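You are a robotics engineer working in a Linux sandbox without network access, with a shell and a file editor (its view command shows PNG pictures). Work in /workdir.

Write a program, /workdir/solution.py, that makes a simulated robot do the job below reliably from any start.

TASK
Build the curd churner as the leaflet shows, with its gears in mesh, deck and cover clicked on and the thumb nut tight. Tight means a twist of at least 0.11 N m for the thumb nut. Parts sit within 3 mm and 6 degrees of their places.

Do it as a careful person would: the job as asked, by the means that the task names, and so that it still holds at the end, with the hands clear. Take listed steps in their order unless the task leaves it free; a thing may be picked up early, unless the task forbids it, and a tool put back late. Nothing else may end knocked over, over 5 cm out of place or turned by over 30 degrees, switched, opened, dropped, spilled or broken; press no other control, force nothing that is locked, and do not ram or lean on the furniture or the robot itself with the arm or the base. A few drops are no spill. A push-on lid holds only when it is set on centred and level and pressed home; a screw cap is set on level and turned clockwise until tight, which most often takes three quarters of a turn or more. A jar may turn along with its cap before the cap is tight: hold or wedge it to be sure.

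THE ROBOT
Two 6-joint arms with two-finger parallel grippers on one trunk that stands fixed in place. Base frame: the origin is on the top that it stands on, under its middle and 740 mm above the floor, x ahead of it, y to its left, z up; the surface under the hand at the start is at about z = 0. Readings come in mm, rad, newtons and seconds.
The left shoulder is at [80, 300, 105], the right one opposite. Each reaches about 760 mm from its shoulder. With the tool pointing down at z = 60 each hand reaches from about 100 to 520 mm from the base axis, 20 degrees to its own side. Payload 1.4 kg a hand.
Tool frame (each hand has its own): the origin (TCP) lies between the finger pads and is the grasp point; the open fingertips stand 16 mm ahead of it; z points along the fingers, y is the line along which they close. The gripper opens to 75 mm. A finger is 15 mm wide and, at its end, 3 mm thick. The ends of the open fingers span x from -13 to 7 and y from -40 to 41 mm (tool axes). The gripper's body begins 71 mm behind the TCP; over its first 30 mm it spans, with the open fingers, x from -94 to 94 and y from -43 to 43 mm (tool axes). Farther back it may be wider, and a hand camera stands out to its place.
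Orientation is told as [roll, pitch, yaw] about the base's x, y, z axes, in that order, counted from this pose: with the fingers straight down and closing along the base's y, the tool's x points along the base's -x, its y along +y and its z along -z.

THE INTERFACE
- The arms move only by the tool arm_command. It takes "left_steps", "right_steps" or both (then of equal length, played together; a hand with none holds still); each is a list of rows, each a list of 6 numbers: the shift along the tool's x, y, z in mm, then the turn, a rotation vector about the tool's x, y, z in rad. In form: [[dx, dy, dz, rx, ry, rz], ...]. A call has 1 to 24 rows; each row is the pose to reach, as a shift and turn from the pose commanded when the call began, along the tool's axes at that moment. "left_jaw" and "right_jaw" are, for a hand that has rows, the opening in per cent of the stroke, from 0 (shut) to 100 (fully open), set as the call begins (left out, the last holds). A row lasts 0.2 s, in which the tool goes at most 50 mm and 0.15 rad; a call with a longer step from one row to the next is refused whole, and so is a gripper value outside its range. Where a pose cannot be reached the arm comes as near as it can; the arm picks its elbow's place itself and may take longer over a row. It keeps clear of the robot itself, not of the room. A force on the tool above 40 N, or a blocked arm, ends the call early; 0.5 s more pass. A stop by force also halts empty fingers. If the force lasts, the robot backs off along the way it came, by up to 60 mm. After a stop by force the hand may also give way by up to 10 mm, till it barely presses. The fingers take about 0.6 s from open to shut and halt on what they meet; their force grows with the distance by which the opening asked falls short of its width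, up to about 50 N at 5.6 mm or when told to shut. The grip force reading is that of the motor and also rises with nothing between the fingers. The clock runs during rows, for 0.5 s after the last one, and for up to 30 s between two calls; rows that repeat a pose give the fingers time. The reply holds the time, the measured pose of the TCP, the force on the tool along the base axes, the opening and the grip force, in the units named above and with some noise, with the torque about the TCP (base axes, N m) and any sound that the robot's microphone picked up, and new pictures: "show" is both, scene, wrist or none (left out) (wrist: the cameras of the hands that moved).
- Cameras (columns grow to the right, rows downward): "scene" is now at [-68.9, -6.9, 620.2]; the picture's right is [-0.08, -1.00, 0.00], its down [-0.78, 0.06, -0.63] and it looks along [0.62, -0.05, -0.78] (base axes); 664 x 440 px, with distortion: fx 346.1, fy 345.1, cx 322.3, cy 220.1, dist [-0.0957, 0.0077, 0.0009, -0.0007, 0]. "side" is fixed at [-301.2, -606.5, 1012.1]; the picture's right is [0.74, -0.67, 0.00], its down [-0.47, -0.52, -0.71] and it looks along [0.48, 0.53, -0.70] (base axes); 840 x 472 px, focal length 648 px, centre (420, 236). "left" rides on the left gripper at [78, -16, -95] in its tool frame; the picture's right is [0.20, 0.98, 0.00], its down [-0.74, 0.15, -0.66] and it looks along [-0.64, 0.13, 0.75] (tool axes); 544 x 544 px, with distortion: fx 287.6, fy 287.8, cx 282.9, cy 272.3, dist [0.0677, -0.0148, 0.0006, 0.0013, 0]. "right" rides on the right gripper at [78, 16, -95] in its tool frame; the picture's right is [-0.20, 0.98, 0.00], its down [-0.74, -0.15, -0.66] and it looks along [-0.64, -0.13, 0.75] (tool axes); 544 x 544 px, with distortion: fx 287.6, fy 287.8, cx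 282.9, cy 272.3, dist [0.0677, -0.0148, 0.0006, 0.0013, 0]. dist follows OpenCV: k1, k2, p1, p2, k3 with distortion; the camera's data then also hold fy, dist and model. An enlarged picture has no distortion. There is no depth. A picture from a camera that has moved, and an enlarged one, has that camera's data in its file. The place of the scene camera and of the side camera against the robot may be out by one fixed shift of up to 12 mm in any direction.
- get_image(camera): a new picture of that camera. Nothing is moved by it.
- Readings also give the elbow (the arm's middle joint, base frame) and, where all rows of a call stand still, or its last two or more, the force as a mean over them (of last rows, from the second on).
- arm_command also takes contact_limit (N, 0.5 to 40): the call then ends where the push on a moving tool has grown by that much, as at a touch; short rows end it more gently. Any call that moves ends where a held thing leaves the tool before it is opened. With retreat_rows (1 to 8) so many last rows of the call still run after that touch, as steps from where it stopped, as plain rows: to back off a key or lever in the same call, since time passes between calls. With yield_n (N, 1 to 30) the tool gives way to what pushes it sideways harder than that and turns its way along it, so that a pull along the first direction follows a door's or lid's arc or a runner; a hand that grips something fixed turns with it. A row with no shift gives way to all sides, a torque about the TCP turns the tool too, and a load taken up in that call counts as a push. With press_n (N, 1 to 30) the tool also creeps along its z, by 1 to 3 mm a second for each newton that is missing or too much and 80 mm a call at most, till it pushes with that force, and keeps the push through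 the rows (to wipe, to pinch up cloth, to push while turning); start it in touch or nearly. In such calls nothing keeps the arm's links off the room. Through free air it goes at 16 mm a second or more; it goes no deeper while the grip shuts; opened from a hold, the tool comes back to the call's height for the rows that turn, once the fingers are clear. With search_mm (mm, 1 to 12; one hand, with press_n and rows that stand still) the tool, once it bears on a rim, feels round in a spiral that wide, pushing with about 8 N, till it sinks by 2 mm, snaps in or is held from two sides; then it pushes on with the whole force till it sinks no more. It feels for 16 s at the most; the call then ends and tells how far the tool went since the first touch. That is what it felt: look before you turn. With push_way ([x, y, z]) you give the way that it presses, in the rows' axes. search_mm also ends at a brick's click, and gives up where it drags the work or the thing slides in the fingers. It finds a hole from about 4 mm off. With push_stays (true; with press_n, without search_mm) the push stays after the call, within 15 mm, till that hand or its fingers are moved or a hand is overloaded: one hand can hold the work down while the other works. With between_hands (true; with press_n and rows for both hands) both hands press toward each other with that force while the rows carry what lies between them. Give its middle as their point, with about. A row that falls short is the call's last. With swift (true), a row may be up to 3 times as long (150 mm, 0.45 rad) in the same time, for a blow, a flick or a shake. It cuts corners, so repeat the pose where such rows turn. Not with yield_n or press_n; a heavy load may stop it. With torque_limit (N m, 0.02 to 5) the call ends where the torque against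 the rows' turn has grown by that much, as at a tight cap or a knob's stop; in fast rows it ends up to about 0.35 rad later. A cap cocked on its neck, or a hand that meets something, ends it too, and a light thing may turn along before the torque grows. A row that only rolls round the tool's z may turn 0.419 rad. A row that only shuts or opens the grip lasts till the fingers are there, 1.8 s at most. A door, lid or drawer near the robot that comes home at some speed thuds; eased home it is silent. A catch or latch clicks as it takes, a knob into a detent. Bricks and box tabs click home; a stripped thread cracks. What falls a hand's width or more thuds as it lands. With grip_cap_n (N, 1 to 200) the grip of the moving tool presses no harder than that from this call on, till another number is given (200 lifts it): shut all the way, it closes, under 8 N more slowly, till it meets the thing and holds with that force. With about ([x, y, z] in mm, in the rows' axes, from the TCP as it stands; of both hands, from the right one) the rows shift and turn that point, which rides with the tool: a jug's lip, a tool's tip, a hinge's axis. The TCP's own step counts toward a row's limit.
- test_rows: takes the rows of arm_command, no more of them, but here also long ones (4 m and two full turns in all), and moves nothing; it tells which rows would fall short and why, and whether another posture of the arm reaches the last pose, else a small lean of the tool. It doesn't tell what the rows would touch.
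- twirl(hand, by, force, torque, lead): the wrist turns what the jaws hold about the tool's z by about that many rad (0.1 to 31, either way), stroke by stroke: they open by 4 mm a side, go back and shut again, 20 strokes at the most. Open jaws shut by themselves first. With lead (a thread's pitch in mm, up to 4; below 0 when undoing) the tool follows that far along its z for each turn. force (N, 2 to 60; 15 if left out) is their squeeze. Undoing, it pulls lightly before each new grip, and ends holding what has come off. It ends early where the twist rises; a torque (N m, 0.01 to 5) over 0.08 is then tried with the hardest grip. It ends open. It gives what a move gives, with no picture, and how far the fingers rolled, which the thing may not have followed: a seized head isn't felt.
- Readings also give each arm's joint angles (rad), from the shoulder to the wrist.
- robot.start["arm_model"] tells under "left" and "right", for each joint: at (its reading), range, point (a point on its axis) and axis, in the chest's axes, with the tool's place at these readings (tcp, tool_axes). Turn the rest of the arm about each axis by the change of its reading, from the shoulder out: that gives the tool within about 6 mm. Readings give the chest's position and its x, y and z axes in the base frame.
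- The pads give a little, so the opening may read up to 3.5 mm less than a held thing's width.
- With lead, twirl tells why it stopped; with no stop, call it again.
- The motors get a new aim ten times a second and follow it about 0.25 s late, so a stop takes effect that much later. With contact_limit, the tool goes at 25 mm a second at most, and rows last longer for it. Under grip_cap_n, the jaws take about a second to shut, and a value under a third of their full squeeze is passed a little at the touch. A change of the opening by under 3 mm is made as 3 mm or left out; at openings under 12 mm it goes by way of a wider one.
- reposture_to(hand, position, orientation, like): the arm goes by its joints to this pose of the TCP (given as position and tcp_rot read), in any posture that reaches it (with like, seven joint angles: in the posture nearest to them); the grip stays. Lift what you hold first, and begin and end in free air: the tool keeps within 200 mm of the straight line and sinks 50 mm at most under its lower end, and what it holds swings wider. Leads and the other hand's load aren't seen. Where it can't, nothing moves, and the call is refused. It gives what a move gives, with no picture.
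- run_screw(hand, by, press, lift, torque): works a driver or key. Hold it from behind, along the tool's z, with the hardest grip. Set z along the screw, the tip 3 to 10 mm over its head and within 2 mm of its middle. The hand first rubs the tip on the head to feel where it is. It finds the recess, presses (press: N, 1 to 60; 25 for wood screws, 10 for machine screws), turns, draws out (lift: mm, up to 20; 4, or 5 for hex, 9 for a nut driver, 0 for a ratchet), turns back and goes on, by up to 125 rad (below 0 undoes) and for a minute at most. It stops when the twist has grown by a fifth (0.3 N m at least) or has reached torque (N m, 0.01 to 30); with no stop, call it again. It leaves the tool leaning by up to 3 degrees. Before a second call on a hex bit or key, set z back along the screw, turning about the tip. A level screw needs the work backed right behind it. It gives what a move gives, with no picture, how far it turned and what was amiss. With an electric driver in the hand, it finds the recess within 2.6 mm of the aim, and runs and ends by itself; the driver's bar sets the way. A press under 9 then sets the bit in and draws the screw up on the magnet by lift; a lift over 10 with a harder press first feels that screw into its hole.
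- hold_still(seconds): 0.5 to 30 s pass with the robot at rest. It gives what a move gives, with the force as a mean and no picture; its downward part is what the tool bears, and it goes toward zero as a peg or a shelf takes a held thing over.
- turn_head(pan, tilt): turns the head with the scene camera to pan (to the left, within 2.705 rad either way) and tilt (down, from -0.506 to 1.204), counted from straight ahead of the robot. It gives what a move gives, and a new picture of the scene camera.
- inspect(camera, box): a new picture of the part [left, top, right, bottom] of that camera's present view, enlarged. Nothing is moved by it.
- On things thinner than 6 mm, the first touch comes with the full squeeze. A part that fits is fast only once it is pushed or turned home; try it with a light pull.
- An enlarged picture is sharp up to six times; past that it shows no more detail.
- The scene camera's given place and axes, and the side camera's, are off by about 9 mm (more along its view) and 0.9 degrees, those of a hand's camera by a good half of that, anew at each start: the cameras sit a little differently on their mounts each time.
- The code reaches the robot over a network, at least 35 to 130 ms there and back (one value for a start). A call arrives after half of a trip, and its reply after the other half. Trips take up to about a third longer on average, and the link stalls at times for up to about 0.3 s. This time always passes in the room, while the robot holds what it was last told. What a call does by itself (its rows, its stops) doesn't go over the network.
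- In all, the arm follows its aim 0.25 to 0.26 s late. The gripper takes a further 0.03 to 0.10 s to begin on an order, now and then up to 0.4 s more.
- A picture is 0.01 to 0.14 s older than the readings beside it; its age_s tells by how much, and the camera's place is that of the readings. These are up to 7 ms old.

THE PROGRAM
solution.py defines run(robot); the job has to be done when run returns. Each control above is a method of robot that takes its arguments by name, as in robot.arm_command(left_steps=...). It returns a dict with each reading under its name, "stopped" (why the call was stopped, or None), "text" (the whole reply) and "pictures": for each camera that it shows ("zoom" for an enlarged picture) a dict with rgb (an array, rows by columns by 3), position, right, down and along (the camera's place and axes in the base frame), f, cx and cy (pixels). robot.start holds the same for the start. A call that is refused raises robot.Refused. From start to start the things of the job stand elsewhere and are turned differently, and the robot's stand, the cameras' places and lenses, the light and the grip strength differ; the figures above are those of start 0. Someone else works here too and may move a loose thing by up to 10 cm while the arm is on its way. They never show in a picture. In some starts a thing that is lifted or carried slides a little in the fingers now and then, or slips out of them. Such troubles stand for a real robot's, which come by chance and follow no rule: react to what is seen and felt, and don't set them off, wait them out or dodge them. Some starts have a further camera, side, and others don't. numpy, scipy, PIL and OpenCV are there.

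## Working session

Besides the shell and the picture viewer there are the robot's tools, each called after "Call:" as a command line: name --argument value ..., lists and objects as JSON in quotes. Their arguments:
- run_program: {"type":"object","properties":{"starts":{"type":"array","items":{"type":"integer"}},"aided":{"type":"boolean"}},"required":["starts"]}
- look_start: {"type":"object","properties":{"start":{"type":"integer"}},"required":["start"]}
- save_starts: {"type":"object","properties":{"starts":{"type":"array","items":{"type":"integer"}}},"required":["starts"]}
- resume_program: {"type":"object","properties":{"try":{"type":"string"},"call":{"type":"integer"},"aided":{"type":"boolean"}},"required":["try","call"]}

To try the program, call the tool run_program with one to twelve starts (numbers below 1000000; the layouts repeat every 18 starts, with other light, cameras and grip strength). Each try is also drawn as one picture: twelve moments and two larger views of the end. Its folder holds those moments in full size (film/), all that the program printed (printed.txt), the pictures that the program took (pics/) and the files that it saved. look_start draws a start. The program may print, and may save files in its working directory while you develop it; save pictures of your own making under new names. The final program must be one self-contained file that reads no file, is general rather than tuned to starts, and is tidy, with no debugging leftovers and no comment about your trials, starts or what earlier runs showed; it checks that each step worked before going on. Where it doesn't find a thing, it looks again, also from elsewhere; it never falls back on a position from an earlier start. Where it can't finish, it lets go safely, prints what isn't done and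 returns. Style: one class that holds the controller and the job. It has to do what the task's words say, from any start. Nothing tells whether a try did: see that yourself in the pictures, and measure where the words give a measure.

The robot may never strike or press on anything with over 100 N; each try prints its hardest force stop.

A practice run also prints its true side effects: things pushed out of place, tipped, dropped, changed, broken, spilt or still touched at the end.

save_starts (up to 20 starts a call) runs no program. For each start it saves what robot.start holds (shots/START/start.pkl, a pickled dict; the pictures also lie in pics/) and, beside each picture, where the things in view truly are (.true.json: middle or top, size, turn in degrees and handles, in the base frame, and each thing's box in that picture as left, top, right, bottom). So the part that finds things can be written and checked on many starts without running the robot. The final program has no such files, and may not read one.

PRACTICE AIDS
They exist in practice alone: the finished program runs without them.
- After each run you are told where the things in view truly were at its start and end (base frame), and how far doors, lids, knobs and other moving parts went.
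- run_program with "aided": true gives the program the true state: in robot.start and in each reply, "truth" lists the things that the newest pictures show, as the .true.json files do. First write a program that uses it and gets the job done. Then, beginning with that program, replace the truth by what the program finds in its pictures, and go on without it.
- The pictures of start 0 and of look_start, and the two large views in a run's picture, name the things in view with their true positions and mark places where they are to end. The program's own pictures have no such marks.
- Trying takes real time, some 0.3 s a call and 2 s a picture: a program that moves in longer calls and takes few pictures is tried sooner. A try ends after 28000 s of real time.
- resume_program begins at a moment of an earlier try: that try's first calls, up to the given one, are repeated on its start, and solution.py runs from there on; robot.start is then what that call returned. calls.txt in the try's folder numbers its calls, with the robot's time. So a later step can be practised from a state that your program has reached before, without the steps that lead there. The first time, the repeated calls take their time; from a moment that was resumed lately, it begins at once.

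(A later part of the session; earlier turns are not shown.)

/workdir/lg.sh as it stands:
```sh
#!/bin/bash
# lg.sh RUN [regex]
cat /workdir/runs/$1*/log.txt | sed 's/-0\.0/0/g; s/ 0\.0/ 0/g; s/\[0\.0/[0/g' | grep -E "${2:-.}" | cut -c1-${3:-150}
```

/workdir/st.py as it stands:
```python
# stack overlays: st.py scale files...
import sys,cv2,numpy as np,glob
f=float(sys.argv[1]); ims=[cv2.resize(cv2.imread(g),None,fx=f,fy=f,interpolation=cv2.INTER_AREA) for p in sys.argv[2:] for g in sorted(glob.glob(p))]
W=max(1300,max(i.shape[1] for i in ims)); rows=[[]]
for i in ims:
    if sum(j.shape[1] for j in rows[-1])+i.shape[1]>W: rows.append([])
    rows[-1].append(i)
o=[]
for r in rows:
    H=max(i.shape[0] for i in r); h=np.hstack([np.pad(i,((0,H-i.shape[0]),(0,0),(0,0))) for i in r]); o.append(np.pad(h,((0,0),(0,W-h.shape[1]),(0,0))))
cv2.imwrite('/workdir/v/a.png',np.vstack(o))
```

Call:
run_program --starts '[74,75,76,82,86,87,89,81,72,85,77,80]'

```text
start 74: the program ran to its end; ended at 1213 s after 727 calls; force stops 0; side effects: none; picture: runs/041_start74/film.png
truly, at the start (base frame, mm): churner beater middle [148.0, 363.0, 12.0], turned 119.0 degrees; small gear middle [236.0, -207.0, 18.0], turned 30.0 degrees; churner beater middle [232.0, 435.0, 51.0], turned 140.0 degrees; small gear middle [299.0, -261.0, 18.0], turned -144.0 degrees; big gear middle [208.0, -58.0, 28.0], turned 45.0 degrees; churner crank middle [233.0, 142.0, 24.0], turned 45.0 degrees; gear deck middle [458.0, 258.0, 43.0], turned -111.0 degrees; gear cover middle [475.0, -2.0, 18.0], turned -104.0 degrees; thumb nut middle [362.0, -170.0, 17.0], turned 178.0 degrees; churner jar middle [345.0, 90.0, 44.0], turned -90.0 degrees; churner work board middle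 [375.0, 90.0, 12.0], turned -90.0 degrees; purple stock tumbler middle [680.0, -375.0, 45.0], turned 90.0 degrees; churner leaflet middle [648.0, 90.0, 133.0], turned -90.0 degrees; red stock tumbler middle [675.0, -460.0, 45.0], turned 90.0 degrees; blue stock tumbler middle [585.0, 625.0, 45.0], turned 90.0 degrees; yellow stock tumbler middle [685.0, 555.0, 45.0], turned 90.0 degrees
truly, at the end (base frame, mm): churner beater middle [328.0, 105.0, 58.0], turned -19.0 degrees; small gear middle [364.0, 104.0, 92.0], turned 72.0 degrees; churner beater middle [364.0, 104.0, 58.0], turned 76.0 degrees; small gear middle [328.0, 105.0, 92.0], turned -114.0 degrees; big gear middle [347.0, 70.0, 106.0], turned 149.0 degrees; churner crank middle [347.0, 45.0, 131.0], turned -90.0 degrees; gear deck middle [347.0, 84.0, 107.0], turned -90.0 degrees; gear cover middle [347.0, 84.0, 108.0], turned -90.0 degrees; thumb nut middle [347.0, 70.0, 137.0], turned -154.0 degrees
Trying again: the small gear does not go in.
The churner is built and its thumb nut is tight.
calls 727 real 3377

start 75: the program ran to its end; ended at 1038 s after 623 calls; force stops 0; side effects: none; picture: runs/041_start75/film.png
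truly, at the start (base frame, mm): churner beater middle [150.0, 149.0, 12.0], turned 54.0 degrees; small gear middle [229.0, -276.0, 18.0], turned -115.0 degrees; churner beater middle [149.0, 239.0, 16.0], turned -93.0 degrees; small gear middle [261.0, -53.0, 18.0], turned -94.0 degrees; big gear middle [231.0, -201.0, 32.0], turned -161.0 degrees; churner crank middle [301.0, 244.0, 24.0], turned 177.0 degrees; gear deck middle [472.0, 98.0, 43.0], turned 12.0 degrees; gear cover middle [431.0, -210.0, 18.0], turned -80.0 degrees; thumb nut middle [357.0, -319.0, 17.0], turned 26.0 degrees; churner jar middle [345.0, -10.0, 44.0], turned -90.0 degrees; blue stock tumbler middle [585.0, 525.0, 45.0], turned 90.0 degrees; churner work board middle [375.0, -10.0, 12.0], turned -90.0 degrees; yellow stock tumbler middle [685.0, 455.0, 45.0], turned 90.0 degrees; purple stock tumbler middle [680.0, -475.0, 45.0], turned 90.0 degrees; green stock tumbler middle [670.0, 540.0, 45.0], turned 90.0 degrees; churner leaflet middle [648.0, -10.0, 133.0], turned -90.0 degrees
truly, at the end (base frame, mm): churner beater middle [361.0, 10.0, 58.0], turned 142.0 degrees; small gear middle [361.0, 10.0, 92.0], turned -35.0 degrees; churner beater middle [326.0, 6.0, 58.0], turned 108.0 degrees; small gear middle [326.0, 7.0, 92.0], turned -70.0 degrees; big gear middle [346.0, -26.0, 106.0], turned -143.0 degrees; churner crank middle [349.0, -51.0, 131.0], turned -85.0 degrees; gear deck middle [345.0, -12.0, 107.0], turned -85.0 degrees; gear cover middle [345.0, -12.0, 108.0], turned -85.0 degrees; thumb nut middle [346.0, -26.0, 137.0], turned 75.0 degrees
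The churner is built and its thumb nut is tight.
calls 623 real 3070

start 76: the program ran to its end; ended at 1133 s after 650 calls; force stops 0; side effects: none; picture: runs/041_start76/film.png
truly, at the start (base frame, mm): churner beater middle [96.0, 84.0, 12.0], turned 81.0 degrees; small gear middle [221.0, 172.0, 18.0], turned -143.0 degrees; churner beater middle [252.0, 488.0, 12.0], turned 179.0 degrees; small gear middle [147.0, -177.0, 9.0], turned -175.0 degrees; big gear middle [177.0, 9.0, 32.0], turned 12.0 degrees; churner crank middle [209.0, 363.0, 24.0], turned 178.0 degrees; gear deck middle [376.0, 252.0, 43.0], turned 73.0 degrees; gear cover middle [410.0, -93.0, 18.0], turned -72.0 degrees; thumb nut middle [383.0, -213.0, 17.0], turned -151.0 degrees; purple stock tumbler middle [630.0, -425.0, 45.0], turned 90.0 degrees; churner work board middle [325.0, 40.0, 12.0], turned -90.0 degrees; churner jar middle [295.0, 40.0, 44.0], turned -90.0 degrees; churner leaflet middle [597.0, 67.0, 133.0], turned -91.0 degrees; blue stock tumbler middle [535.0, 575.0, 45.0], turned 90.0 degrees; red stock tumbler middle [625.0, -510.0, 45.0], turned 90.0 degrees; yellow stock tumbler middle [635.0, 505.0, 45.0], turned 90.0 degrees
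truly, at the end (base frame, mm): churner beater middle [276.0, 53.0, 58.0], turned 103.0 degrees; small gear middle [312.0, 54.0, 92.0], turned -135.0 degrees; churner beater middle [312.0, 54.0, 58.0], turned -43.0 degrees; small gear middle [276.0, 53.0, 92.0], turned -78.0 degrees; big gear middle [295.0, 20.0, 106.0], turned 35.0 degrees; churner crank middle [296.0, -5.0, 131.0], turned -87.0 degrees; gear deck middle [294.0, 33.0, 107.0], turned -89.0 degrees; gear cover middle [294.0, 33.0, 108.0], turned -89.0 degrees; thumb nut middle [295.0, 19.0, 137.0], turned -108.0 degrees
The churner is built and its thumb nut is tight.
calls 650 real 3200

start 82: the program ran to its end; ended at 1126 s after 678 calls; force stops 0; side effects: none; picture: runs/041_start82/film.png
truly, at the start (base frame, mm): churner beater middle [147.0, 222.0, 12.0], turned 117.0 degrees; small gear middle [301.0, 194.0, 18.0], turned -40.0 degrees; churner beater middle [208.0, 373.0, 42.0], turned 9.0 degrees; small gear middle [236.0, 88.0, 18.0], turned -115.0 degrees; big gear middle [210.0, -171.0, 29.0], turned -150.0 degrees; churner crank middle [310.0, 377.0, 24.0], turned 32.0 degrees; gear deck middle [433.0, 282.0, 43.0], turned 39.0 degrees; gear cover middle [355.0, -63.0, 18.0], turned -70.0 degrees; thumb nut middle [362.0, -255.0, 17.0], turned 160.0 degrees; churner jar middle [345.0, 90.0, 44.0], turned -90.0 degrees; churner work board middle [375.0, 90.0, 12.0], turned -90.0 degrees; purple stock tumbler middle [680.0, -375.0, 45.0], turned 90.0 degrees; churner leaflet middle [645.0, 114.0, 133.0], turned -91.0 degrees; red stock tumbler middle [675.0, -460.0, 45.0], turned 90.0 degrees; blue stock tumbler middle [585.0, 625.0, 45.0], turned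 90.0 degrees; yellow stock tumbler middle [685.0, 555.0, 45.0], turned 90.0 degrees
truly, at the end (base frame, mm): churner beater middle [323.0, 105.0, 58.0], turned 168.0 degrees; small gear middle [323.0, 104.0, 92.0], turned -17.0 degrees; churner beater middle [359.0, 106.0, 58.0], turned -127.0 degrees; small gear middle [359.0, 106.0, 92.0], turned -133.0 degrees; big gear middle [342.0, 71.0, 106.0], turned -30.0 degrees; churner crank middle [343.0, 46.0, 131.0], turned -88.0 degrees; gear deck middle [342.0, 85.0, 107.0], turned -88.0 degrees; gear cover middle [342.0, 85.0, 108.0], turned -87.0 degrees; thumb nut middle [343.0, 71.0, 137.0], turned -149.0 degrees
The churner is built and its thumb nut is tight.
calls 678 real 3365

start 86: the program ran to its end; ended at 1075 s after 642 calls; force stops 0; side effects: none; picture: runs/041_start86/film.png
truly, at the start (base frame, mm): churner beater middle [147.0, 356.0, 12.0], turned -114.0 degrees; small gear middle [218.0, 66.0, 14.0], turned 19.0 degrees; churner beater middle [229.0, 215.0, 51.0], turned 51.0 degrees; small gear middle [316.0, -157.0, 18.0], turned -123.0 degrees; big gear middle [243.0, -200.0, 32.0], turned -170.0 degrees; churner crank middle [274.0, 433.0, 24.0], turned -124.0 degrees; gear deck middle [395.0, 219.0, 43.0], turned -78.0 degrees; gear cover middle [473.0, 40.0, 18.0], turned 98.0 degrees; thumb nut middle [472.0, -175.0, 17.0], turned -58.0 degrees; churner jar middle [345.0, 90.0, 44.0], turned -90.0 degrees; churner work board middle [375.0, 90.0, 12.0], turned -90.0 degrees; purple stock tumbler middle [680.0, -375.0, 45.0], turned 90.0 degrees; churner leaflet middle [648.0, 90.0, 133.0], turned -90.0 degrees; red stock tumbler middle [675.0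, -460.0, 45.0], turned 90.0 degrees; blue stock tumbler middle [585.0, 625.0, 45.0], turned 90.0 degrees; yellow stock tumbler middle [685.0, 555.0, 45.0], turned 90.0 degrees
truly, at the end (base frame, mm): churner beater middle [321.0, 95.0, 58.0], turned -107.0 degrees; small gear middle [357.0, 95.0, 92.0], turned 165.0 degrees; churner beater middle [357.0, 95.0, 58.0], turned -12.0 degrees; small gear middle [321.0, 96.0, 92.0], turned -110.0 degrees; big gear middle [339.0, 61.0, 106.0], turned -143.0 degrees; churner crank middle [342.0, 36.0, 131.0], turned -85.0 degrees; gear deck middle [339.0, 75.0, 107.0], turned -90.0 degrees; gear cover middle [339.0, 75.0, 108.0], turned -90.0 degrees; thumb nut middle [339.0, 61.0, 137.0], turned -28.0 degrees
The churner is built and its thumb nut is tight.
calls 642 real 3158

start 87: the program ran to its end; ended at 216 s after 98 calls; force stops 0; side effects: none; picture: runs/041_start87/film.png
truly, at the start (base frame, mm): churner beater middle [236.0, 192.0, 51.0], turned 50.0 degrees; small gear middle [302.0, -290.0, 18.0], turned 177.0 degrees; churner beater middle [164.0, 328.0, 16.0], turned 83.0 degrees; small gear middle [197.0, -78.0, 9.0], turned -130.0 degrees; big gear middle [261.0, -349.0, 32.0], turned 176.0 degrees; churner crank middle [321.0, 357.0, 24.0], turned -140.0 degrees; gear deck middle [372.0, 154.0, 43.0], turned -79.0 degrees; gear cover middle [481.0, -29.0, 18.0], turned -83.0 degrees; thumb nut middle [447.0, -356.0, 17.0], turned 0.0 degrees; churner jar middle [345.0, -10.0, 44.0], turned -90.0 degrees; blue stock tumbler middle [585.0, 525.0, 45.0], turned 90.0 degrees; churner work board middle [375.0, -10.0, 12.0], turned -90.0 degrees; yellow stock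 tumbler middle [685.0, 455.0, 45.0], turned 90.0 degrees; purple stock tumbler middle [680.0, -475.0, 45.0], turned 90.0 degrees; green stock tumbler middle [670.0, 540.0, 45.0], turned 90.0 degrees; churner leaflet middle [648.0, -10.0, 133.0], turned -90.0 degrees
truly, at the end (base frame, mm): churner beater middle [363.0, 11.0, 58.0], turned -12.0 degrees; small gear middle [302.0, -290.0, 18.0], turned 177.0 degrees; churner beater middle [164.0, 328.0, 16.0], turned 83.0 degrees; small gear middle [197.0, -78.0, 9.0], turned -130.0 degrees; big gear middle [261.0, -349.0, 32.0], turned 176.0 degrees; churner crank middle [321.0, 357.0, 24.0], turned -140.0 degrees; gear deck middle [372.0, 154.0, 43.0], turned -79.0 degrees; gear cover middle [481.0, -29.0, 18.0], turned -83.0 degrees; thumb nut middle [447.0, -356.0, 17.0], turned 0.0 degrees; churner jar middle [345.0, -10.0, 44.0], turned -90.0 degrees; churner work board middle [375.0, -10.0, 12.0], turned -90.0 degrees; churner leaflet middle [648.0, -10.0, 133.0], turned -90.0 degrees; purple stock tumbler middle [680.0, -475.0, 45.0], turned 90.0 degrees
Trying again: there is no way to take the beater.
Trying again: the left hand does not get through.
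Trying again: the left hand does not get through.
arness.py", line 40, in quota
    if step.n>=QUOTA: raise RuntimeError('quota')
                      ^^^^^^^^^^^^^^^^^^^^^^^^^^^
RuntimeError: quota

calls 98 real 429

start 89: the program ran to its end; ended at 1009 s after 588 calls; force stops 0; side effects: none; picture: runs/041_start89/film.png
truly, at the start (base frame, mm): churner beater middle [258.0, 289.0, 51.0], turned -93.0 degrees; small gear middle [161.0, -37.0, 9.0], turned 167.0 degrees; churner beater middle [154.0, 55.0, 42.0], turned 55.0 degrees; small gear middle [247.0, 126.0, 18.0], turned -4.0 degrees; big gear middle [212.0, -200.0, 32.0], turned -178.0 degrees; churner crank middle [154.0, 275.0, 15.0], turned -79.0 degrees; gear deck middle [355.0, 237.0, 43.0], turned 113.0 degrees; gear cover middle [364.0, -150.0, 18.0], turned 88.0 degrees; thumb nut middle [353.0, -302.0, 17.0], turned 92.0 degrees; purple stock tumbler middle [630.0, -425.0, 45.0], turned 90.0 degrees; churner work board middle [325.0, 40.0, 12.0], turned -90.0 degrees; churner jar middle [295.0, 40.0, 44.0], turned -90.0 degrees; blue stock tumbler middle [535.0, 575.0, 45.0], turned 90.0 degrees; churner leaflet middle [598.0, 40.0, 133.0], turned -90.0 degrees; red stock tumbler middle [625.0, -510.0, 45.0], turned 90.0 degrees; yellow stock tumbler middle [635.0, 505.0, 45.0], turned 90.0 degrees
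truly, at the end (base frame, mm): churner beater middle [309.0, 58.0, 58.0], turned -165.0 degrees; small gear middle [309.0, 58.0, 92.0], turned 105.0 degrees; churner beater middle [273.0, 59.0, 58.0], turned 41.0 degrees; small gear middle [273.0, 59.0, 92.0], turned 41.0 degrees; big gear middle [290.0, 24.0, 106.0], turned -91.0 degrees; churner crank middle [290.0, -1.0, 131.0], turned -91.0 degrees; gear deck middle [291.0, 38.0, 107.0], turned -92.0 degrees; gear cover middle [291.0, 38.0, 108.0], turned -91.0 degrees; thumb nut middle [290.0, 24.0, 137.0], turned 151.0 degrees
Trying again: the big gear is not where it was.
The churner is built and its thumb nut is tight.
calls 588 real 2988

start 81: the program ran to its end; ended at 580 s after 336 calls; force stops 0; side effects: ch pinion1 is still touched; picture: runs/041_start81/film.png
truly, at the start (base frame, mm): churner beater middle [256.0, 30.0, 51.0], turned -143.0 degrees; small gear middle [250.0, 223.0, 18.0], turned 24.0 degrees; churner beater middle [257.0, 421.0, 51.0], turned 118.0 degrees; small gear middle [205.0, -135.0, 9.0], turned -95.0 degrees; big gear middle [229.0, -243.0, 32.0], turned -56.0 degrees; churner crank middle [189.0, 155.0, 15.0], turned 20.0 degrees; gear deck middle [413.0, 277.0, 43.0], turned -54.0 degrees; gear cover middle [454.0, -126.0, 18.0], turned -140.0 degrees; thumb nut middle [413.0, -305.0, 13.0], turned 25.0 degrees; churner jar middle [345.0, 90.0, 44.0], turned -90.0 degrees; churner work board middle [375.0, 90.0, 12.0], turned -90.0 degrees; purple stock tumbler middle [680.0, -375.0, 45.0], turned 90.0 degrees; churner leaflet middle [652.0, 115.0, 133.0], turned -90.0 degrees; red stock tumbler middle [675.0, -460.0, 45.0], turned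 90.0 degrees; blue stock tumbler middle [585.0, 625.0, 45.0], turned 90.0 degrees; yellow stock tumbler middle [685.0, 555.0, 45.0], turned 90.0 degrees
truly, at the end (base frame, mm): churner beater middle [363.0, 110.0, 58.0], turned 168.0 degrees; small gear middle [362.0, 110.0, 92.0], turned 78.0 degrees; churner beater middle [327.0, 110.0, 58.0], turned 13.0 degrees; small gear middle [211.0, -151.0, 9.0], turned -50.0 degrees; big gear middle [229.0, -243.0, 32.0], turned -56.0 degrees; churner crank middle [189.0, 155.0, 15.0], turned 20.0 degrees; gear deck middle [345.0, 90.0, 107.0], turned -90.0 degrees; gear cover middle [454.0, -126.0, 18.0], turned -140.0 degrees; thumb nut middle [413.0, -305.0, 13.0], turned 25.0 degrees; churner jar middle [345.0, 90.0, 44.0], turned -90.0 degrees; churner work board middle [375.0, 90.0, 12.0], turned -90.0 degrees
Trying again: the fingers have missed the small gear.
Trying again: the fingers have missed the small gear.
Trying again: the fingers have missed the small gear.
Trying again: the fingers have missed the small gear.
Trying again: the fingers have missed the small gear.
arness.py", line 40, in quota
    if step.n>=QUOTA: raise RuntimeError('quota')
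                      ^^^^^^^^^^^^^^^^^^^^^^^^^^^
RuntimeError: quota

calls 336 real 1121

start 72: the program ran to its end; ended at 948 s after 579 calls; force stops 0; side effects: none; picture: runs/041_start72/film.png
truly, at the start (base frame, mm): churner beater middle [257.0, 190.0, 51.0], turned 103.0 degrees; small gear middle [216.0, -131.0, 14.0], turned -146.0 degrees; churner beater middle [276.0, 260.0, 51.0], turned 71.0 degrees; small gear middle [210.0, -4.0, 9.0], turned -151.0 degrees; big gear middle [308.0, -275.0, 32.0], turned -134.0 degrees; churner crank middle [295.0, 344.0, 24.0], turned 93.0 degrees; gear deck middle [464.0, 263.0, 43.0], turned 75.0 degrees; gear cover middle [378.0, -132.0, 18.0], turned -174.0 degrees; thumb nut middle [423.0, -295.0, 17.0], turned -177.0 degrees; churner jar middle [345.0, 40.0, 44.0], turned -90.0 degrees; churner work board middle [375.0, 40.0, 12.0], turned -90.0 degrees; purple stock tumbler middle [680.0, -425.0, 45.0], turned 90.0 degrees; blue stock tumbler middle [585.0, 575.0, 45.0], turned 90.0 degrees; churner leaflet middle [652.0, -38.0, 133.0], turned -90.0 degrees; red stock tumbler middle [675.0, -510.0, 45.0], turned 90.0 degrees; yellow stock tumbler middle [685.0, 505.0, 45.0], turned 90.0 degrees
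truly, at the end (base frame, mm): churner beater middle [327.0, 57.0, 58.0], turned 40.0 degrees; small gear middle [327.0, 57.0, 92.0], turned -56.0 degrees; churner beater middle [363.0, 57.0, 58.0], turned 15.0 degrees; small gear middle [363.0, 57.0, 92.0], turned -171.0 degrees; big gear middle [345.0, 23.0, 106.0], turned -85.0 degrees; churner crank middle [346.0, -2.0, 131.0], turned -87.0 degrees; gear deck middle [345.0, 37.0, 107.0], turned -90.0 degrees; gear cover middle [345.0, 37.0, 108.0], turned -90.0 degrees; thumb nut middle [345.0, 23.0, 137.0], turned -130.0 degrees
The churner is built and its thumb nut is tight.
calls 579 real 2820

start 85: the program ran to its end; ended at 947 s after 577 calls; force stops 0; side effects: none; picture: runs/041_start85/film.png
truly, at the start (base frame, mm): churner beater middle [290.0, 353.0, 51.0], turned -20.0 degrees; small gear middle [215.0, -191.0, 14.0], turned -141.0 degrees; churner beater middle [234.0, -115.0, 51.0], turned 57.0 degrees; small gear middle [247.0, -369.0, 18.0], turned -138.0 degrees; big gear middle [242.0, -29.0, 32.0], turned 111.0 degrees; churner crank middle [232.0, 247.0, 24.0], turned -82.0 degrees; gear deck middle [390.0, 150.0, 43.0], turned 28.0 degrees; gear cover middle [436.0, -151.0, 18.0], turned -80.0 degrees; thumb nut middle [452.0, -280.0, 17.0], turned -108.0 degrees; churner jar middle [345.0, -10.0, 44.0], turned -90.0 degrees; blue stock tumbler middle [585.0, 525.0, 45.0], turned 90.0 degrees; churner work board middle [375.0, -10.0, 12.0], turned -90.0 degrees; yellow stock tumbler middle [685.0, 455.0, 45.0], turned 90.0 degrees; purple stock tumbler middle [680.0, -475.0, 45.0], turned 90.0 degrees; churner leaflet middle [639.0, -11.0, 133.0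], turned -90.0 degrees; green stock tumbler middle [670.0, 540.0, 45.0], turned 90.0 degrees
truly, at the end (base frame, mm): churner beater middle [366.0, 4.0, 58.0], turned -106.0 degrees; small gear middle [330.0, 5.0, 92.0], turned 94.0 degrees; churner beater middle [330.0, 5.0, 58.0], turned 99.0 degrees; small gear middle [366.0, 4.0, 92.0], turned -111.0 degrees; big gear middle [346.0, -30.0, 106.0], turned 146.0 degrees; churner crank middle [344.0, -55.0, 131.0], turned -93.0 degrees; gear deck middle [347.0, -16.0, 107.0], turned -93.0 degrees; gear cover middle [347.0, -16.0, 108.0], turned -94.0 degrees; thumb nut middle [346.0, -30.0, 137.0], turned -65.0 degrees
The churner is built and its thumb nut is tight.
calls 577 real 2907

start 77: the program ran to its end; ended at 911 s after 579 calls; force stops 0; side effects: none; picture: runs/041_start77/film.png
truly, at the start (base frame, mm): churner beater middle [242.0, 272.0, 51.0], turned -122.0 degrees; small gear middle [234.0, -253.0, 18.0], turned -54.0 degrees; churner beater middle [248.0, 94.0, 51.0], turned 28.0 degrees; small gear middle [297.0, -354.0, 18.0], turned -119.0 degrees; big gear middle [200.0, -33.0, 27.0], turned 124.0 degrees; churner crank middle [200.0, 189.0, 15.0], turned -109.0 degrees; gear deck middle [472.0, -57.0, 43.0], turned 107.0 degrees; gear cover middle [403.0, -214.0, 18.0], turned 86.0 degrees; thumb nut middle [487.0, -250.0, 17.0], turned 171.0 degrees; churner jar middle [345.0, -10.0, 44.0], turned -90.0 degrees; blue stock tumbler middle [585.0, 525.0, 45.0], turned 90.0 degrees; churner work board middle [375.0, -10.0, 12.0], turned -90.0 degrees; yellow stock tumbler middle [685.0, 455.0, 45.0], turned 90.0 degrees; purple stock tumbler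 middle [680.0, -475.0, 45.0], turned 90.0 degrees; green stock tumbler middle [670.0, 540.0, 45.0], turned 90.0 degrees; churner leaflet middle [650.0, -3.0, 133.0], turned -90.0 degrees
truly, at the end (base frame, mm): churner beater middle [329.0, 9.0, 58.0], turned 162.0 degrees; small gear middle [330.0, 9.0, 92.0], turned 72.0 degrees; churner beater middle [365.0, 8.0, 58.0], turned -13.0 degrees; small gear middle [365.0, 8.0, 92.0], turned -102.0 degrees; big gear middle [347.0, -26.0, 106.0], turned 32.0 degrees; churner crank middle [348.0, -51.0, 131.0], turned -89.0 degrees; gear deck middle [347.0, -12.0, 107.0], turned -90.0 degrees; gear cover middle [347.0, -12.0, 108.0], turned -90.0 degrees; thumb nut middle [347.0, -26.0, 137.0], turned -162.0 degrees
The churner is built and its thumb nut is tight.
calls 579 real 2826

start 80: the program ran to its end; ended at 967 s after 570 calls; force stops 0; side effects: none; picture: runs/041_start80/film.png
truly, at the start (base frame, mm): churner beater middle [261.0, 103.0, 51.0], turned 46.0 degrees; small gear middle [235.0, 188.0, 18.0], turned 163.0 degrees; churner beater middle [239.0, 394.0, 51.0], turned 47.0 degrees; small gear middle [231.0, 35.0, 18.0], turned -132.0 degrees; big gear middle [244.0, -200.0, 32.0], turned 36.0 degrees; churner crank middle [210.0, 278.0, 21.0], turned -19.0 degrees; gear deck middle [342.0, 272.0, 43.0], turned 69.0 degrees; gear cover middle [374.0, -134.0, 18.0], turned -29.0 degrees; thumb nut middle [469.0, -247.0, 17.0], turned -50.0 degrees; churner jar middle [345.0, 90.0, 44.0], turned -90.0 degrees; churner work board middle [375.0, 90.0, 12.0], turned -90.0 degrees; purple stock tumbler middle [680.0, -375.0, 45.0], turned 90.0 degrees; churner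 leaflet middle [648.0, 90.0, 133.0], turned -90.0 degrees; red stock tumbler middle [675.0, -460.0, 45.0], turned 90.0 degrees; blue stock tumbler middle [585.0, 625.0, 45.0], turned 90.0 degrees; yellow stock tumbler middle [685.0, 555.0, 45.0], turned 90.0 degrees
truly, at the end (base frame, mm): churner beater middle [328.0, 104.0, 58.0], turned 70.0 degrees; small gear middle [328.0, 104.0, 92.0], turned 157.0 degrees; churner beater middle [364.0, 104.0, 58.0], turned -75.0 degrees; small gear middle [364.0, 104.0, 92.0], turned -78.0 degrees; big gear middle [346.0, 70.0, 106.0], turned 94.0 degrees; churner crank middle [348.0, 45.0, 131.0], turned -87.0 degrees; gear deck middle [346.0, 84.0, 107.0], turned -90.0 degrees; gear cover middle [346.0, 84.0, 108.0], turned -90.0 degrees; thumb nut middle [346.0, 70.0, 137.0], turned 11.0 degrees
The churner is built and its thumb nut is tight.
calls 570 real 2963
```

```bash
cd /workdir; ./lg.sh 041_start87 'STEP|TROUBLE|SHORT|ROUTE|SETDOWN|found bea|gripped|SNAP' 170 | tail -32; echo; ./lg.sh 041_start81 'STEP|TROUBLE|SHORT|ROUTE|SETDOWN|found sma|gripped|look small|grip small' 150 | tail -48
```

```text
#19 t24 found beater 0.77 [162.7 335.3 16.2] 89.70
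#19 t24 found beater 0.74 [235.6 199.1 51.0] 01
#41 t131 SNAP
#41 t131 STEP beater left True 3.25 8.20 20.00
#53 t152 gripped 6.50 8.20
#65 t173 SNAP
#86 t193 SNAP
#86 t193 STEP beater left False 87.02 8.20 126.00
#90 t202 TROUBLE there is no way to take the beater
#93 t209 SHORT ached as far as the arm can: row 4 (row 4: the arm would meet the robot's body; short by 8.0 mm and 0.122 rad)
#94 t210 TROUBLE the left hand does not get through
#97 t215 SHORT ached as far as the arm can: row 2 (row 2: the arm would meet the robot's body; short by 5.0 mm and 052 rad)
#98 t216 TROUBLE the left hand does not get through

#19 t24 found small gear 0.85 [208.5 -134.0 8.5] 00
#19 t24 found small gear 0.81 [246.8 225.4 17.5] 00
#40 t128 STEP beater left True 2.38 8.20 10.00
#52 t150 gripped 6.70 8.20
#95 t198 STEP beater left True 2.12 8.20 10.00
#106 t214 gripped 6.70 8.20
#136 t244 STEP deck left True 2.05 7.90 10.00
#147 t260 gripped 6.70 7.90
#175 t287 STEP small gear left True 3.05 15 10.00
#179 t296 o039 look small gear 88/909 67/107 [-0.9 -0.4 1.1 -0.2 0.1 -0.1 0 0.2 0 0]
#183 t299 o040 look small gear 87/992 66/101 [-0.3 -0.1 0.5 -0.1 -0.1 0 0.1 -0.1 0 0]
#185 t303 gripped 25.40 15
#185 t303 TROUBLE the fingers have missed the small gear
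#201 t330 found small gear 0.84 [208.5 -134.0 8.5] 00
#201 t330 found small gear 0.50 [237.1 221.3 22.5] 103.60
#201 t330 STEP small gear left True 4.06 15 10.00
#207 t354 o042 look small gear 88/956 [0.1 0.5 0.1 0.2 0.1 0 -0.5 0.5 0 -0.2]
#211 t358 o043 look small gear 85/1033 [0.2 0.2 0.3 0 0 0 -0.7 -0.1 0 0]
#214 t362 gripped 26.40 15
#214 t362 TROUBLE the fingers have missed the small gear
#228 t383 found small gear 0.84 [208.7 -133.0 8.5] 00
#228 t383 found small gear 0.79 [247.0 225.4 17.5] 00
#228 t383 STEP small gear left True 3.14 15 10.00
#232 t402 o045 look small gear 87/909 73/183 [-0.3 0.9 1.2 0.3 -0.1 0.1 0.1 0 0 -0.1]
#236 t405 o046 look small gear 86/977 57/48 [-0.2 0.3 0.1 0 0 0 0.1 -0.1 0 0.1]
#239 t409 gripped 13.00 15
#241 t411 o047 grip small gear 85/775 [-2.0 0 0.1 -0.2 -1.9 -5.0]
#248 t430 o048 grip small gear 85/793 [0.6 -0.2 -0.7 0.1 0.2 -1.6]
#264 t441 STEP small gear left True 4.10 15 15.00
#271 t464 o052 look small gear 88/951 77/160 [0.6 0.7 0.2 0.2 -0.2 0 0.1 0 0 -0.1]
#275 t468 o053 look small gear 86/1066 86/38 [0.4 0.3 -0.1 0.1 0 0.1 0.1 -0.1 0 0.2]
#280 t474 gripped 00 15
#280 t474 TROUBLE the fingers have missed the small gear
#294 t496 found small gear 0.80 [214.8 -149.4 8.5] 00
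#294 t496 STEP small gear left True 4.60 15 5.00
#299 t516 o055 look small gear 91/936 81/96 [1.0 -0.4 0.1 -0.1 0 0.1 0 -0.1 0 -29.7]
#303 t519 o056 look small gear 88/955 75/71 [0.2 -0.4 -0.6 0 0 0 0 0 0 -0.1]
#308 t526 gripped 25.70 15
#308 t526 TROUBLE the fingers have missed the small gear
#322 t548 found small gear 0.82 [214.9 -149.2 8.5] 00
#322 t548 STEP small gear left True 5.26 15 00
#328 t571 o058 look small gear 80/905 [0.5 0.4 0.7 0.1 -0.1 0.1 -1.3 0.1 0 0]
#332 t574 o059 look small gear 75/1027 [0 -0.1 0.4 0 -0.1 0 0.1 -0.3 0 0.1]
#336 t580 gripped 26.40 15
#336 t580 TROUBLE the fingers have missed the small gear
```

```bash
cd /workdir; for d in runs/041_start*; do echo $d $(grep -cE 'TROUBLE' $d/log.txt) $(grep -E 'SHORT|ROUTE|STOPPED' $d/log.txt | grep -v 'torque grew' | cut -c1-60 | head -5); done
```

```text
runs/041_start72 0
runs/041_start74 1
runs/041_start75 0
runs/041_start76 0
runs/041_start77 0
runs/041_start80 0
runs/041_start81 5
runs/041_start82 0
runs/041_start85 0
runs/041_start86 0
runs/041_start87 3 #93 t209 SHORT ached as far as the arm can: row 4 (row 4: th #97 t215 SHORT ached as far as the arm can: row 2 (row 2: th
runs/041_start89 1
```

```bash
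cd /workdir; ./lg.sh 041_start81 '' 150 | head -44; ./lg.sh 041_start81 'off|seat' 110 | head -24
```

```text
#3 t2 o001 fingers fingers 84/304 [2.8 -6.9 -3.5 -0.2 0 0.1]
#8 t14 o002 fingers fingers 94/274 [-2.3 -1.1 4.4 0.1 -0.3 0.2]
#19 t24 board 0.84 [0 0 18.0 0.1 -0.2 0]
#19 t24 found deck 0.79 [408.7 282.3 42.0] 05
#19 t24 found jar 0.77 [344.3 93.8 44.2] 0.12
#19 t24 found big gear 0.81 [234.6 -241.7 31.6] 00
#19 t24 found crank 0.88 [187.1 156.6 14.5] 00
#19 t24 found cover 0.63 [457.2 -120.2 18.0] 00
#19 t24 found thumb nut 0.79 [418.8 -299.6 13.6] 85.13
#19 t24 found small gear 0.85 [208.5 -134.0 8.5] 00
#19 t24 found small gear 0.81 [246.8 225.4 17.5] 00
#19 t24 found beater 0.79 [250.2 424.0 51.0] 01
#19 t24 found beater 0.77 [256.6 32.3 51.0] 00
#19 t24 o003 survey jar 74/577,79/367,81/254,88/136,63/239,79/45,85/127,81/105,79/125,77/132,80/12,81/11 0
#22 t48 o004 world world 64/1322 [-3.9 -0.2 0.1 0.6 0.1 2.3]
#24 t54 o005 world world 64/1348 [-1.1 0 0.4 -0.1 0.2 -0.3]
#26 t63 o006 world world 75/1531 [-0.1 0.6 0.4 0.3 -0.2 0.2]
#33 t93 o007 world world 82/1749 [-0.6 1.1 -1.2 -0.3 0.6 0.3]
#35 t102 o008 world world 81/1944 [0 -0.5 0.4 -0.1 -0.3 -0.2]
#37 t113 o009 world world 73/1134 [-1.9 1.4 0 0.1 0.3 0.4]
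#40 t128 SNAP
#40 t128 STEP beater left True 2.38 8.20 10.00
#45 t142 o010 look beater 75/548 77/289 [1.2 0.6 -0.8 0.3 0 0.1 0 0 0 -0.1]
#49 t146 o011 look beater 73/541 73/187 [-0.1 0.4 -0.2 0.1 0 0 0.1 0 0 0.1]
#52 t150 gripped 6.70 8.20
#54 t151 o012 grip beater 76/465 [0.3 0.2 -0.3 -0.2 -0.1 0]
#60 t169 o013 grip beater 73/464 [0.1 0 -0.2 0 0 0.1]
#63 t169 o014 look jar 64/1130,68/260 57/943,66/191 76/748,77/119 [1.0 1.2 -0.8 -0.2 0 0.1 0.1 0.1 0 0]
#64 t171 SNAP
#66 t174 o015 grip beater 65/461 [-0.1 0 0.2 0 0 -0.1]
#69 t174 o016 look jar 60/1131,67/294 56/1022,62/252 75/775,77/137 [0.3 0.5 0.1 0 0.1 0 0.1 0.1 0 0]
#73 t179 off [1.1 0.5 16.8 -0.3 0.1 0.5]
#74 t181 off [2.3 -1.0 13.6 -0.1 -0.4 0.2]
#74 t181 off [2.3 -1.0 13.6 -0.1 -0.4 0.2]
#74 t181 SNAP
#76 t182 o017 grip beater 67/462 [-0.1 0 0.2 0 0.1 -0.1]
#79 t182 o018 look jar 61/1141,64/296 55/1033,63/240 75/781,75/135 [0.3 -0.1 -0.1 0.1 -0.1 -0.1 0 -0.1 0 0]
#83 t187 off [0.3 0 15.8 0.1 0.3 0]
#84 t189 off [-0.7 0 6.6 0.1 0 0.3]
#86 t193 press 3 [-0.1 0.3 3.3]
#87 t194 off [0.1 0 0.6 -0.1 -0.3 0.3]
#92 t198 o019 look jar 63/1185 58/989 76/936 [0.4 0.3 0 -0.2 0 0 0 0 0 0]
#95 t198 o020 seat beater 63/511 61/367 72/272 [-0.2 -0.1 0.3 -0.2 0.1 0.2 63.8 64.0 63.7 23.4]
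#95 t198 SNAP
#73 t179 off [1.1 0.5 16.8 -0.3 0.1 0.5]
#74 t181 off [2.3 -1.0 13.6 -0.1 -0.4 0.2]
#74 t181 off [2.3 -1.0 13.6 -0.1 -0.4 0.2]
#83 t187 off [0.3 0 15.8 0.1 0.3 0]
#84 t189 off [-0.7 0 6.6 0.1 0 0.3]
#87 t194 off [0.1 0 0.6 -0.1 -0.3 0.3]
#95 t198 o020 seat beater 63/511 61/367 72/272 [-0.2 -0.1 0.3 -0.2 0.1 0.2 63.8 64.0 63.7 23.4]
#124 t234 off [0.2 0.3 16.1 0.1 -0.1 -0.2]
#125 t236 off [-0.4 0.1 7.4 0.2 0.4 0.2]
#128 t241 off [0 -0.1 0.1 0.1 0.1 -0.2]
#136 t244 o029 seat beater 68/508 62/385 65/257 [0.2 -0.1 0.3 0 -0.2 -0.3 64.6 65.0 64.8 24.3]
#157 t270 off [0 0.2 21.8 -0.2 0.1 0.2]
#158 t273 off [-1.5 0.5 9.6 0.1 0.4 0.1]
#158 t273 off [-1.5 0.5 9.6 0.1 0.4 0.1]
#158 t273 off [-1.5 0.5 9.6 0.1 0.4 0.1]
#163 t275 off [-1.6 1.0 10.0 -1.1 -1.2 0.1]
#164 t279 off [-0.5 0 1.2 -0.3 -0.4 -0.2]
#175 t287 o038 seat deck 71/1101 71/738 77/707 [-0.1 -0.1 -0.1 -0.1 -0.2 0 72.3 24.3 72.4]
#252 t433 off [0.2 -0.2 18.6 0 0 0.1]
#253 t434 off [-1.2 -0.1 5.2 0.1 0.3 0.1]
#253 t434 off [-1.2 -0.1 5.2 0.1 0.3 0.1]
#256 t439 off [-1.2 -0.3 -0.4 0 0.1 0.1]
#264 t441 o051 seat small gear 90/837 79/308 75/238 [-0.2 0.3 -0.3 -0.3 0.1 0.6 83.6 83.8 83.8 31.0]
```

```bash
cd /workdir; grep -h fingers runs/04[1]*/log.txt runs/036*/log.txt | grep -v TROUBLE | cut -d' ' -f3,6- | paste - - | head -30; python st.py 0.9 runs/041_start81/o001*.jpg runs/041_start81/o040*.jpg
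```

```text
o001 96/261 [-1.4 -2.2 5.3 0.3 -0.3 -0.5]	o002 97/276 [-1.2 -6.0 3.9 0.0 0.3 0.1]
o001 94/247 [-7.6 -1.9 13.5 -0.1 0.2 0.1]	o002 93/296 [8.2 4.5 -3.5 -0.0 0.1 -0.2]
o001 95/265 [0.3 1.1 5.2 -0.5 -0.0 -0.0]	o002 91/292 [-1.7 0.4 1.0 -0.3 -0.5 0.6]
o001 84/305 [1.0 1.2 -3.2 0.1 -0.2 -0.1]	o002 80/333 [7.4 1.3 -9.5 0.1 -0.2 -0.0]
o001 95/267 [6.6 -2.5 1.7 -0.2 -0.2 0.3]	o002 94/265 [2.8 4.3 2.2 0.2 -0.1 -0.4]
o001 83/310 [12.3 -5.7 -5.2 0.0 -0.5 0.2]	o002 93/288 [-0.8 2.7 0.1 -0.5 -0.1 0.3]
o001 84/304 [2.8 -6.9 -3.5 -0.2 0.0 0.1]	o002 94/274 [-2.3 -1.1 4.4 0.1 -0.3 0.2]
o001 89/294 [-11.9 -2.9 1.4 0.1 -0.2 -0.2]	o002 85/302 [-4.0 -2.5 -2.3 -0.7 -0.1 0.4]
o001 89/295 [-0.7 2.4 -0.1 0.3 -0.1 -0.3]	o002 80/331 [3.4 3.5 -11.8 -0.1 -0.4 0.2]
o001 85/306 [-0.3 4.3 -2.1 0.1 -0.4 -0.1]	o002 96/272 [4.0 -2.1 2.9 0.5 0.1 -0.1]
o001 96/253 [1.3 -3.4 7.0 0.1 0.0 -0.2]	o002 93/289 [-3.9 -1.6 1.3 0.3 0.3 -0.4]
o001 98/263 [0.2 3.4 6.9 0.1 -0.3 0.0]	o002 94/288 [-1.1 -1.3 2.5 -0.1 -0.3 0.1]
o001 86/298 [3.1 1.7 -0.5 -0.1 -0.1 -0.1]	o002 85/302 [0.1 -2.4 -2.0 -0.0 -0.2 -0.0]
o001 95/265 [2.9 -3.0 2.3 0.1 -0.1 -0.0]	o002 98/261 [0.0 1.9 4.7 0.2 -0.1 0.2]
o001 89/292 [-1.2 -4.1 -0.5 0.1 -0.1 0.0]	o002 96/262 [-5.6 1.1 6.8 -0.1 -0.7 0.0]
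o001 92/286 [-3.6 -0.6 0.5 0.2 0.5 0.1]	o002 87/300 [5.6 -1.0 -1.6 -0.2 -0.5 0.0]
o001 96/264 [-3.4 -3.2 4.8 -0.1 -0.5 0.2]	o002 89/299 [7.1 2.5 -2.9 -0.0 -0.3 -0.3]
o001 88/290 [-5.7 3.3 3.1 -0.2 -0.4 0.0]	o002 83/311 [6.1 -5.6 -4.7 -0.2 -0.4 0.3]
o001 85/302 [-2.0 -0.1 -3.3 -0.0 0.2 0.3]	o002 97/261 [3.2 6.1 1.3 -0.5 0.1 0.1]
o001 82/314 [10.9 -0.7 -7.6 -0.2 -0.2 -0.3]	o002 80/333 [7.7 2.5 -10.0 -0.5 -0.2 0.4]
o001 96/269 [-6.5 4.5 8.0 -0.2 -0.4 0.1]	o002 98/259 [-5.4 0.9 7.5 0.3 0.0 -0.4]
o001 85/304 [1.2 -2.6 -3.7 0.1 -0.2 -0.1]	o002 89/293 [-1.8 -4.7 0.8 -0.1 0.3 -0.2]
fingers the beater	o001 84/306 [3.5 -3.1 -5.3 0.1 -0.0 0.1]
o002 82/310 [4.6 2.7 -7.8 -0.5 0.1 0.2]	o001 79/333 [8.1 0.3 -10.2 0.0 -0.0 -0.1]
o002 90/288 [-0.6 -3.4 1.3 -0.1 0.1 -0.0]	
```

View /workdir/v/a.png

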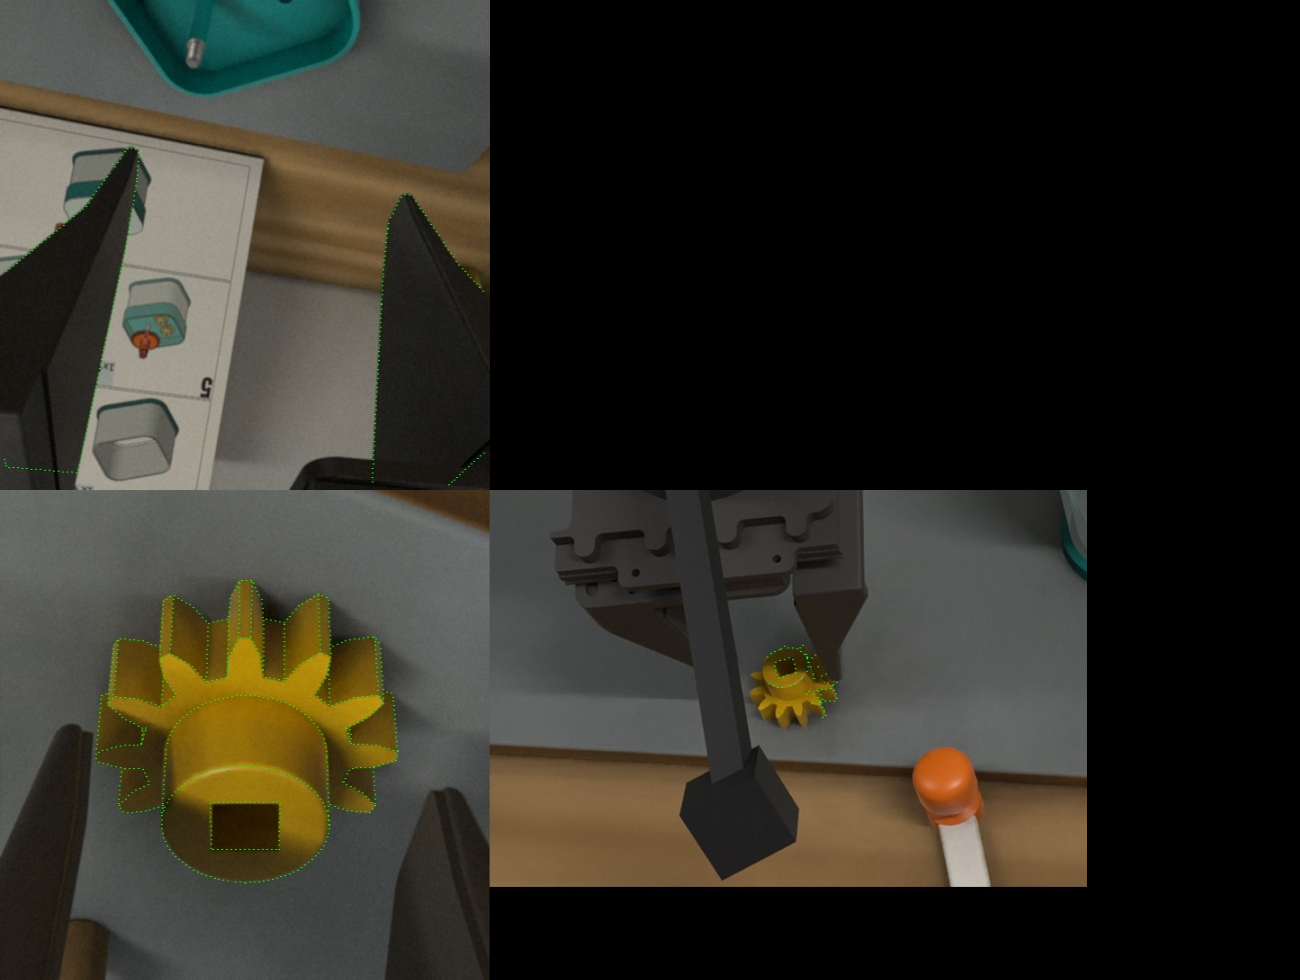

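```bash
cd /workdir; cat replay.py; ls runs/041_start81 | grep -v '^o0' | tr '\n' ' '; sed -n '182,186p' runs/041_start81/calls.txt | cut -c1-400; grep -h -A1 'gripped' runs/04[1]*/log.txt runs/036*/log.txt | grep 'grip small' | cut -d' ' -f7- | head -50 | paste - - 
```

```text
# load a state snapshot into the kinematic sim
import sys; sys.path.insert(0,'/workdir')
from sim import *
def load(run,call):
    d=glob.glob('/workdir/runs/%s*/state%04d.pkl'%(run,call))[0]; k=int(re.search(r'start(\d+)',d).group(1))%18
    b=Bot(k); u=pickle.Unpickler(open(d,'rb')); u.persistent_load=lambda n:b if n=='robot' else KINDS[n]
    s=Sim.__new__(Sim); vars(s).update(u.load()); s.log=[]; s.tried=[]
    for a in s.arms: b.arm[a.hand]=a; b.cmd[a.hand]=a.ordered; b.q[a.hand]=a.joints.copy(); b.op[a.hand]=a.opening
    return s
import itertools
def audit(s,tr,things,n0=0,op=40):
    for (n,h),g in itertools.groupby(tr,key=lambda e:e[:2]):
        a=s.arms[h=='right']; Q=[e[2] for e in g]; T=np.array([true_tool(a,q) for q in Q]); c=clearance(T,hand_balls(a,op),things); L=[]
        for q in Q:
            t,p,_=chain(a,q); st=[*p[1:4],carry(t,a.wrist)]
            L.append([gaps(carry(base_shift(a),np.linspace(u,v,12)),things).min() for u,v in zip(st,st[1:])])
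        print(n+n0,h,len(Q),T[0,:3,3],T[-1,:3,3],'hand %.0f'%c.min(),'links',np.min(L,0),np.degrees(Q[-1]))
calls.txt film film.png log.txt pics printed.txt solution.py state0040.pkl state0064.pkl state0074.pkl state0095.pkl state0117.pkl state0136.pkl state0152.pkl state0158.pkl state0175.pkl state0201.pkl state0228.pkl state0246.pkl state0264.pkl state0294.pkl state0322.pkl 182 299.3 s inspect
183 299.4 s inspect
184 301.2 s arm_command
185 302.7 s arm_command
186 304.1 s arm_command
87/961 [-1.3 -0.8 -2.0 -2.1 0.0 -4.2]	86/901 [-1.9 0.7 0.2 -3.3 -0.8 -8.8]
86/1210 [2.4 -1.8 -2.4 -1.4 1.3 -4.7]	86/870 [-0.7 -0.5 -0.7 0.3 0.6 -0.4]
90/918 [-1.0 0.2 -0.2 -1.8 -2.3 -5.2]	86/1004 [-1.4 -0.6 -0.3 -0.7 -0.4 -0.2]
90/785 [-0.5 -0.0 0.1 -0.4 0.1 -0.1]	86/774 [-5.3 1.6 0.6 -2.9 -4.5 -10.0]
90/904 [-0.0 -0.7 -0.3 -1.3 -1.7 -2.3]	88/907 [0.1 1.2 -0.3 0.6 1.5 2.0]
85/789 [-4.2 1.0 -0.5 -1.7 -1.0 -2.8]	89/861 [-1.4 -0.9 -0.8 -0.9 -0.3 -0.9]
85/775 [-2.0 -0.0 0.1 -0.2 -1.9 -5.0]	89/1025 [-1.6 -2.0 -2.3 2.6 -0.1 5.4]
88/1041 [-2.2 -0.9 0.5 -0.4 -0.2 0.5]	90/843 [-0.5 -0.4 0.6 -0.1 -1.4 -1.3]
87/857 [-0.1 -1.4 0.0 0.9 0.3 3.4]	87/833 [-0.2 2.5 -0.5 -0.1 -1.3 1.4]
88/937 [-1.7 0.7 -0.6 -0.5 2.2 0.9]	90/920 [-0.1 -0.2 -0.4 -1.2 -0.8 -1.5]
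91/1006 [-1.2 0.3 -0.9 0.2 0.5 -1.5]	87/906 [0.0 -0.4 -0.3 0.6 0.1 2.1]
87/919 [-1.9 -0.3 -0.1 2.5 -0.0 4.6]	87/925 [-0.0 -0.3 -0.9 -0.7 0.8 1.3]
85/969 [-0.8 1.0 -0.1 -0.9 0.8 -1.9]	90/918 [-1.5 -1.0 -0.4 0.6 -1.3 4.0]
87/1079 [0.2 -0.2 0.1 -0.5 0.2 0.9]	89/870 [-0.7 0.9 -0.3 -0.8 0.6 -2.8]
90/805 [-3.6 -0.8 0.0 1.2 -3.9 -3.5]	90/897 [-1.3 -1.0 -0.2 4.2 2.8 11.3]
91/862 [-0.8 0.4 0.0 -1.8 -1.3 -2.7]	88/878 [-0.7 0.2 0.7 0.5 0.5 7.5]
90/800 [-0.5 0.6 -0.3 -1.2 -0.1 0.2]	39/693 [0.9 -2.3 -3.9 0.5 -2.9 -1.1]
90/965 [0.2 0.3 -0.2 -0.8 0.2 -4.5]	89/860 [-0.4 0.6 -0.9 1.1 -0.2 2.7]
85/864 [-0.8 0.3 -1.1 -1.0 -0.9 -0.6]	86/858 [-0.6 -0.2 -0.1 -1.8 -0.6 -2.4]
88/775 [-1.4 -0.7 0.5 -0.4 0.2 0.6]	
```

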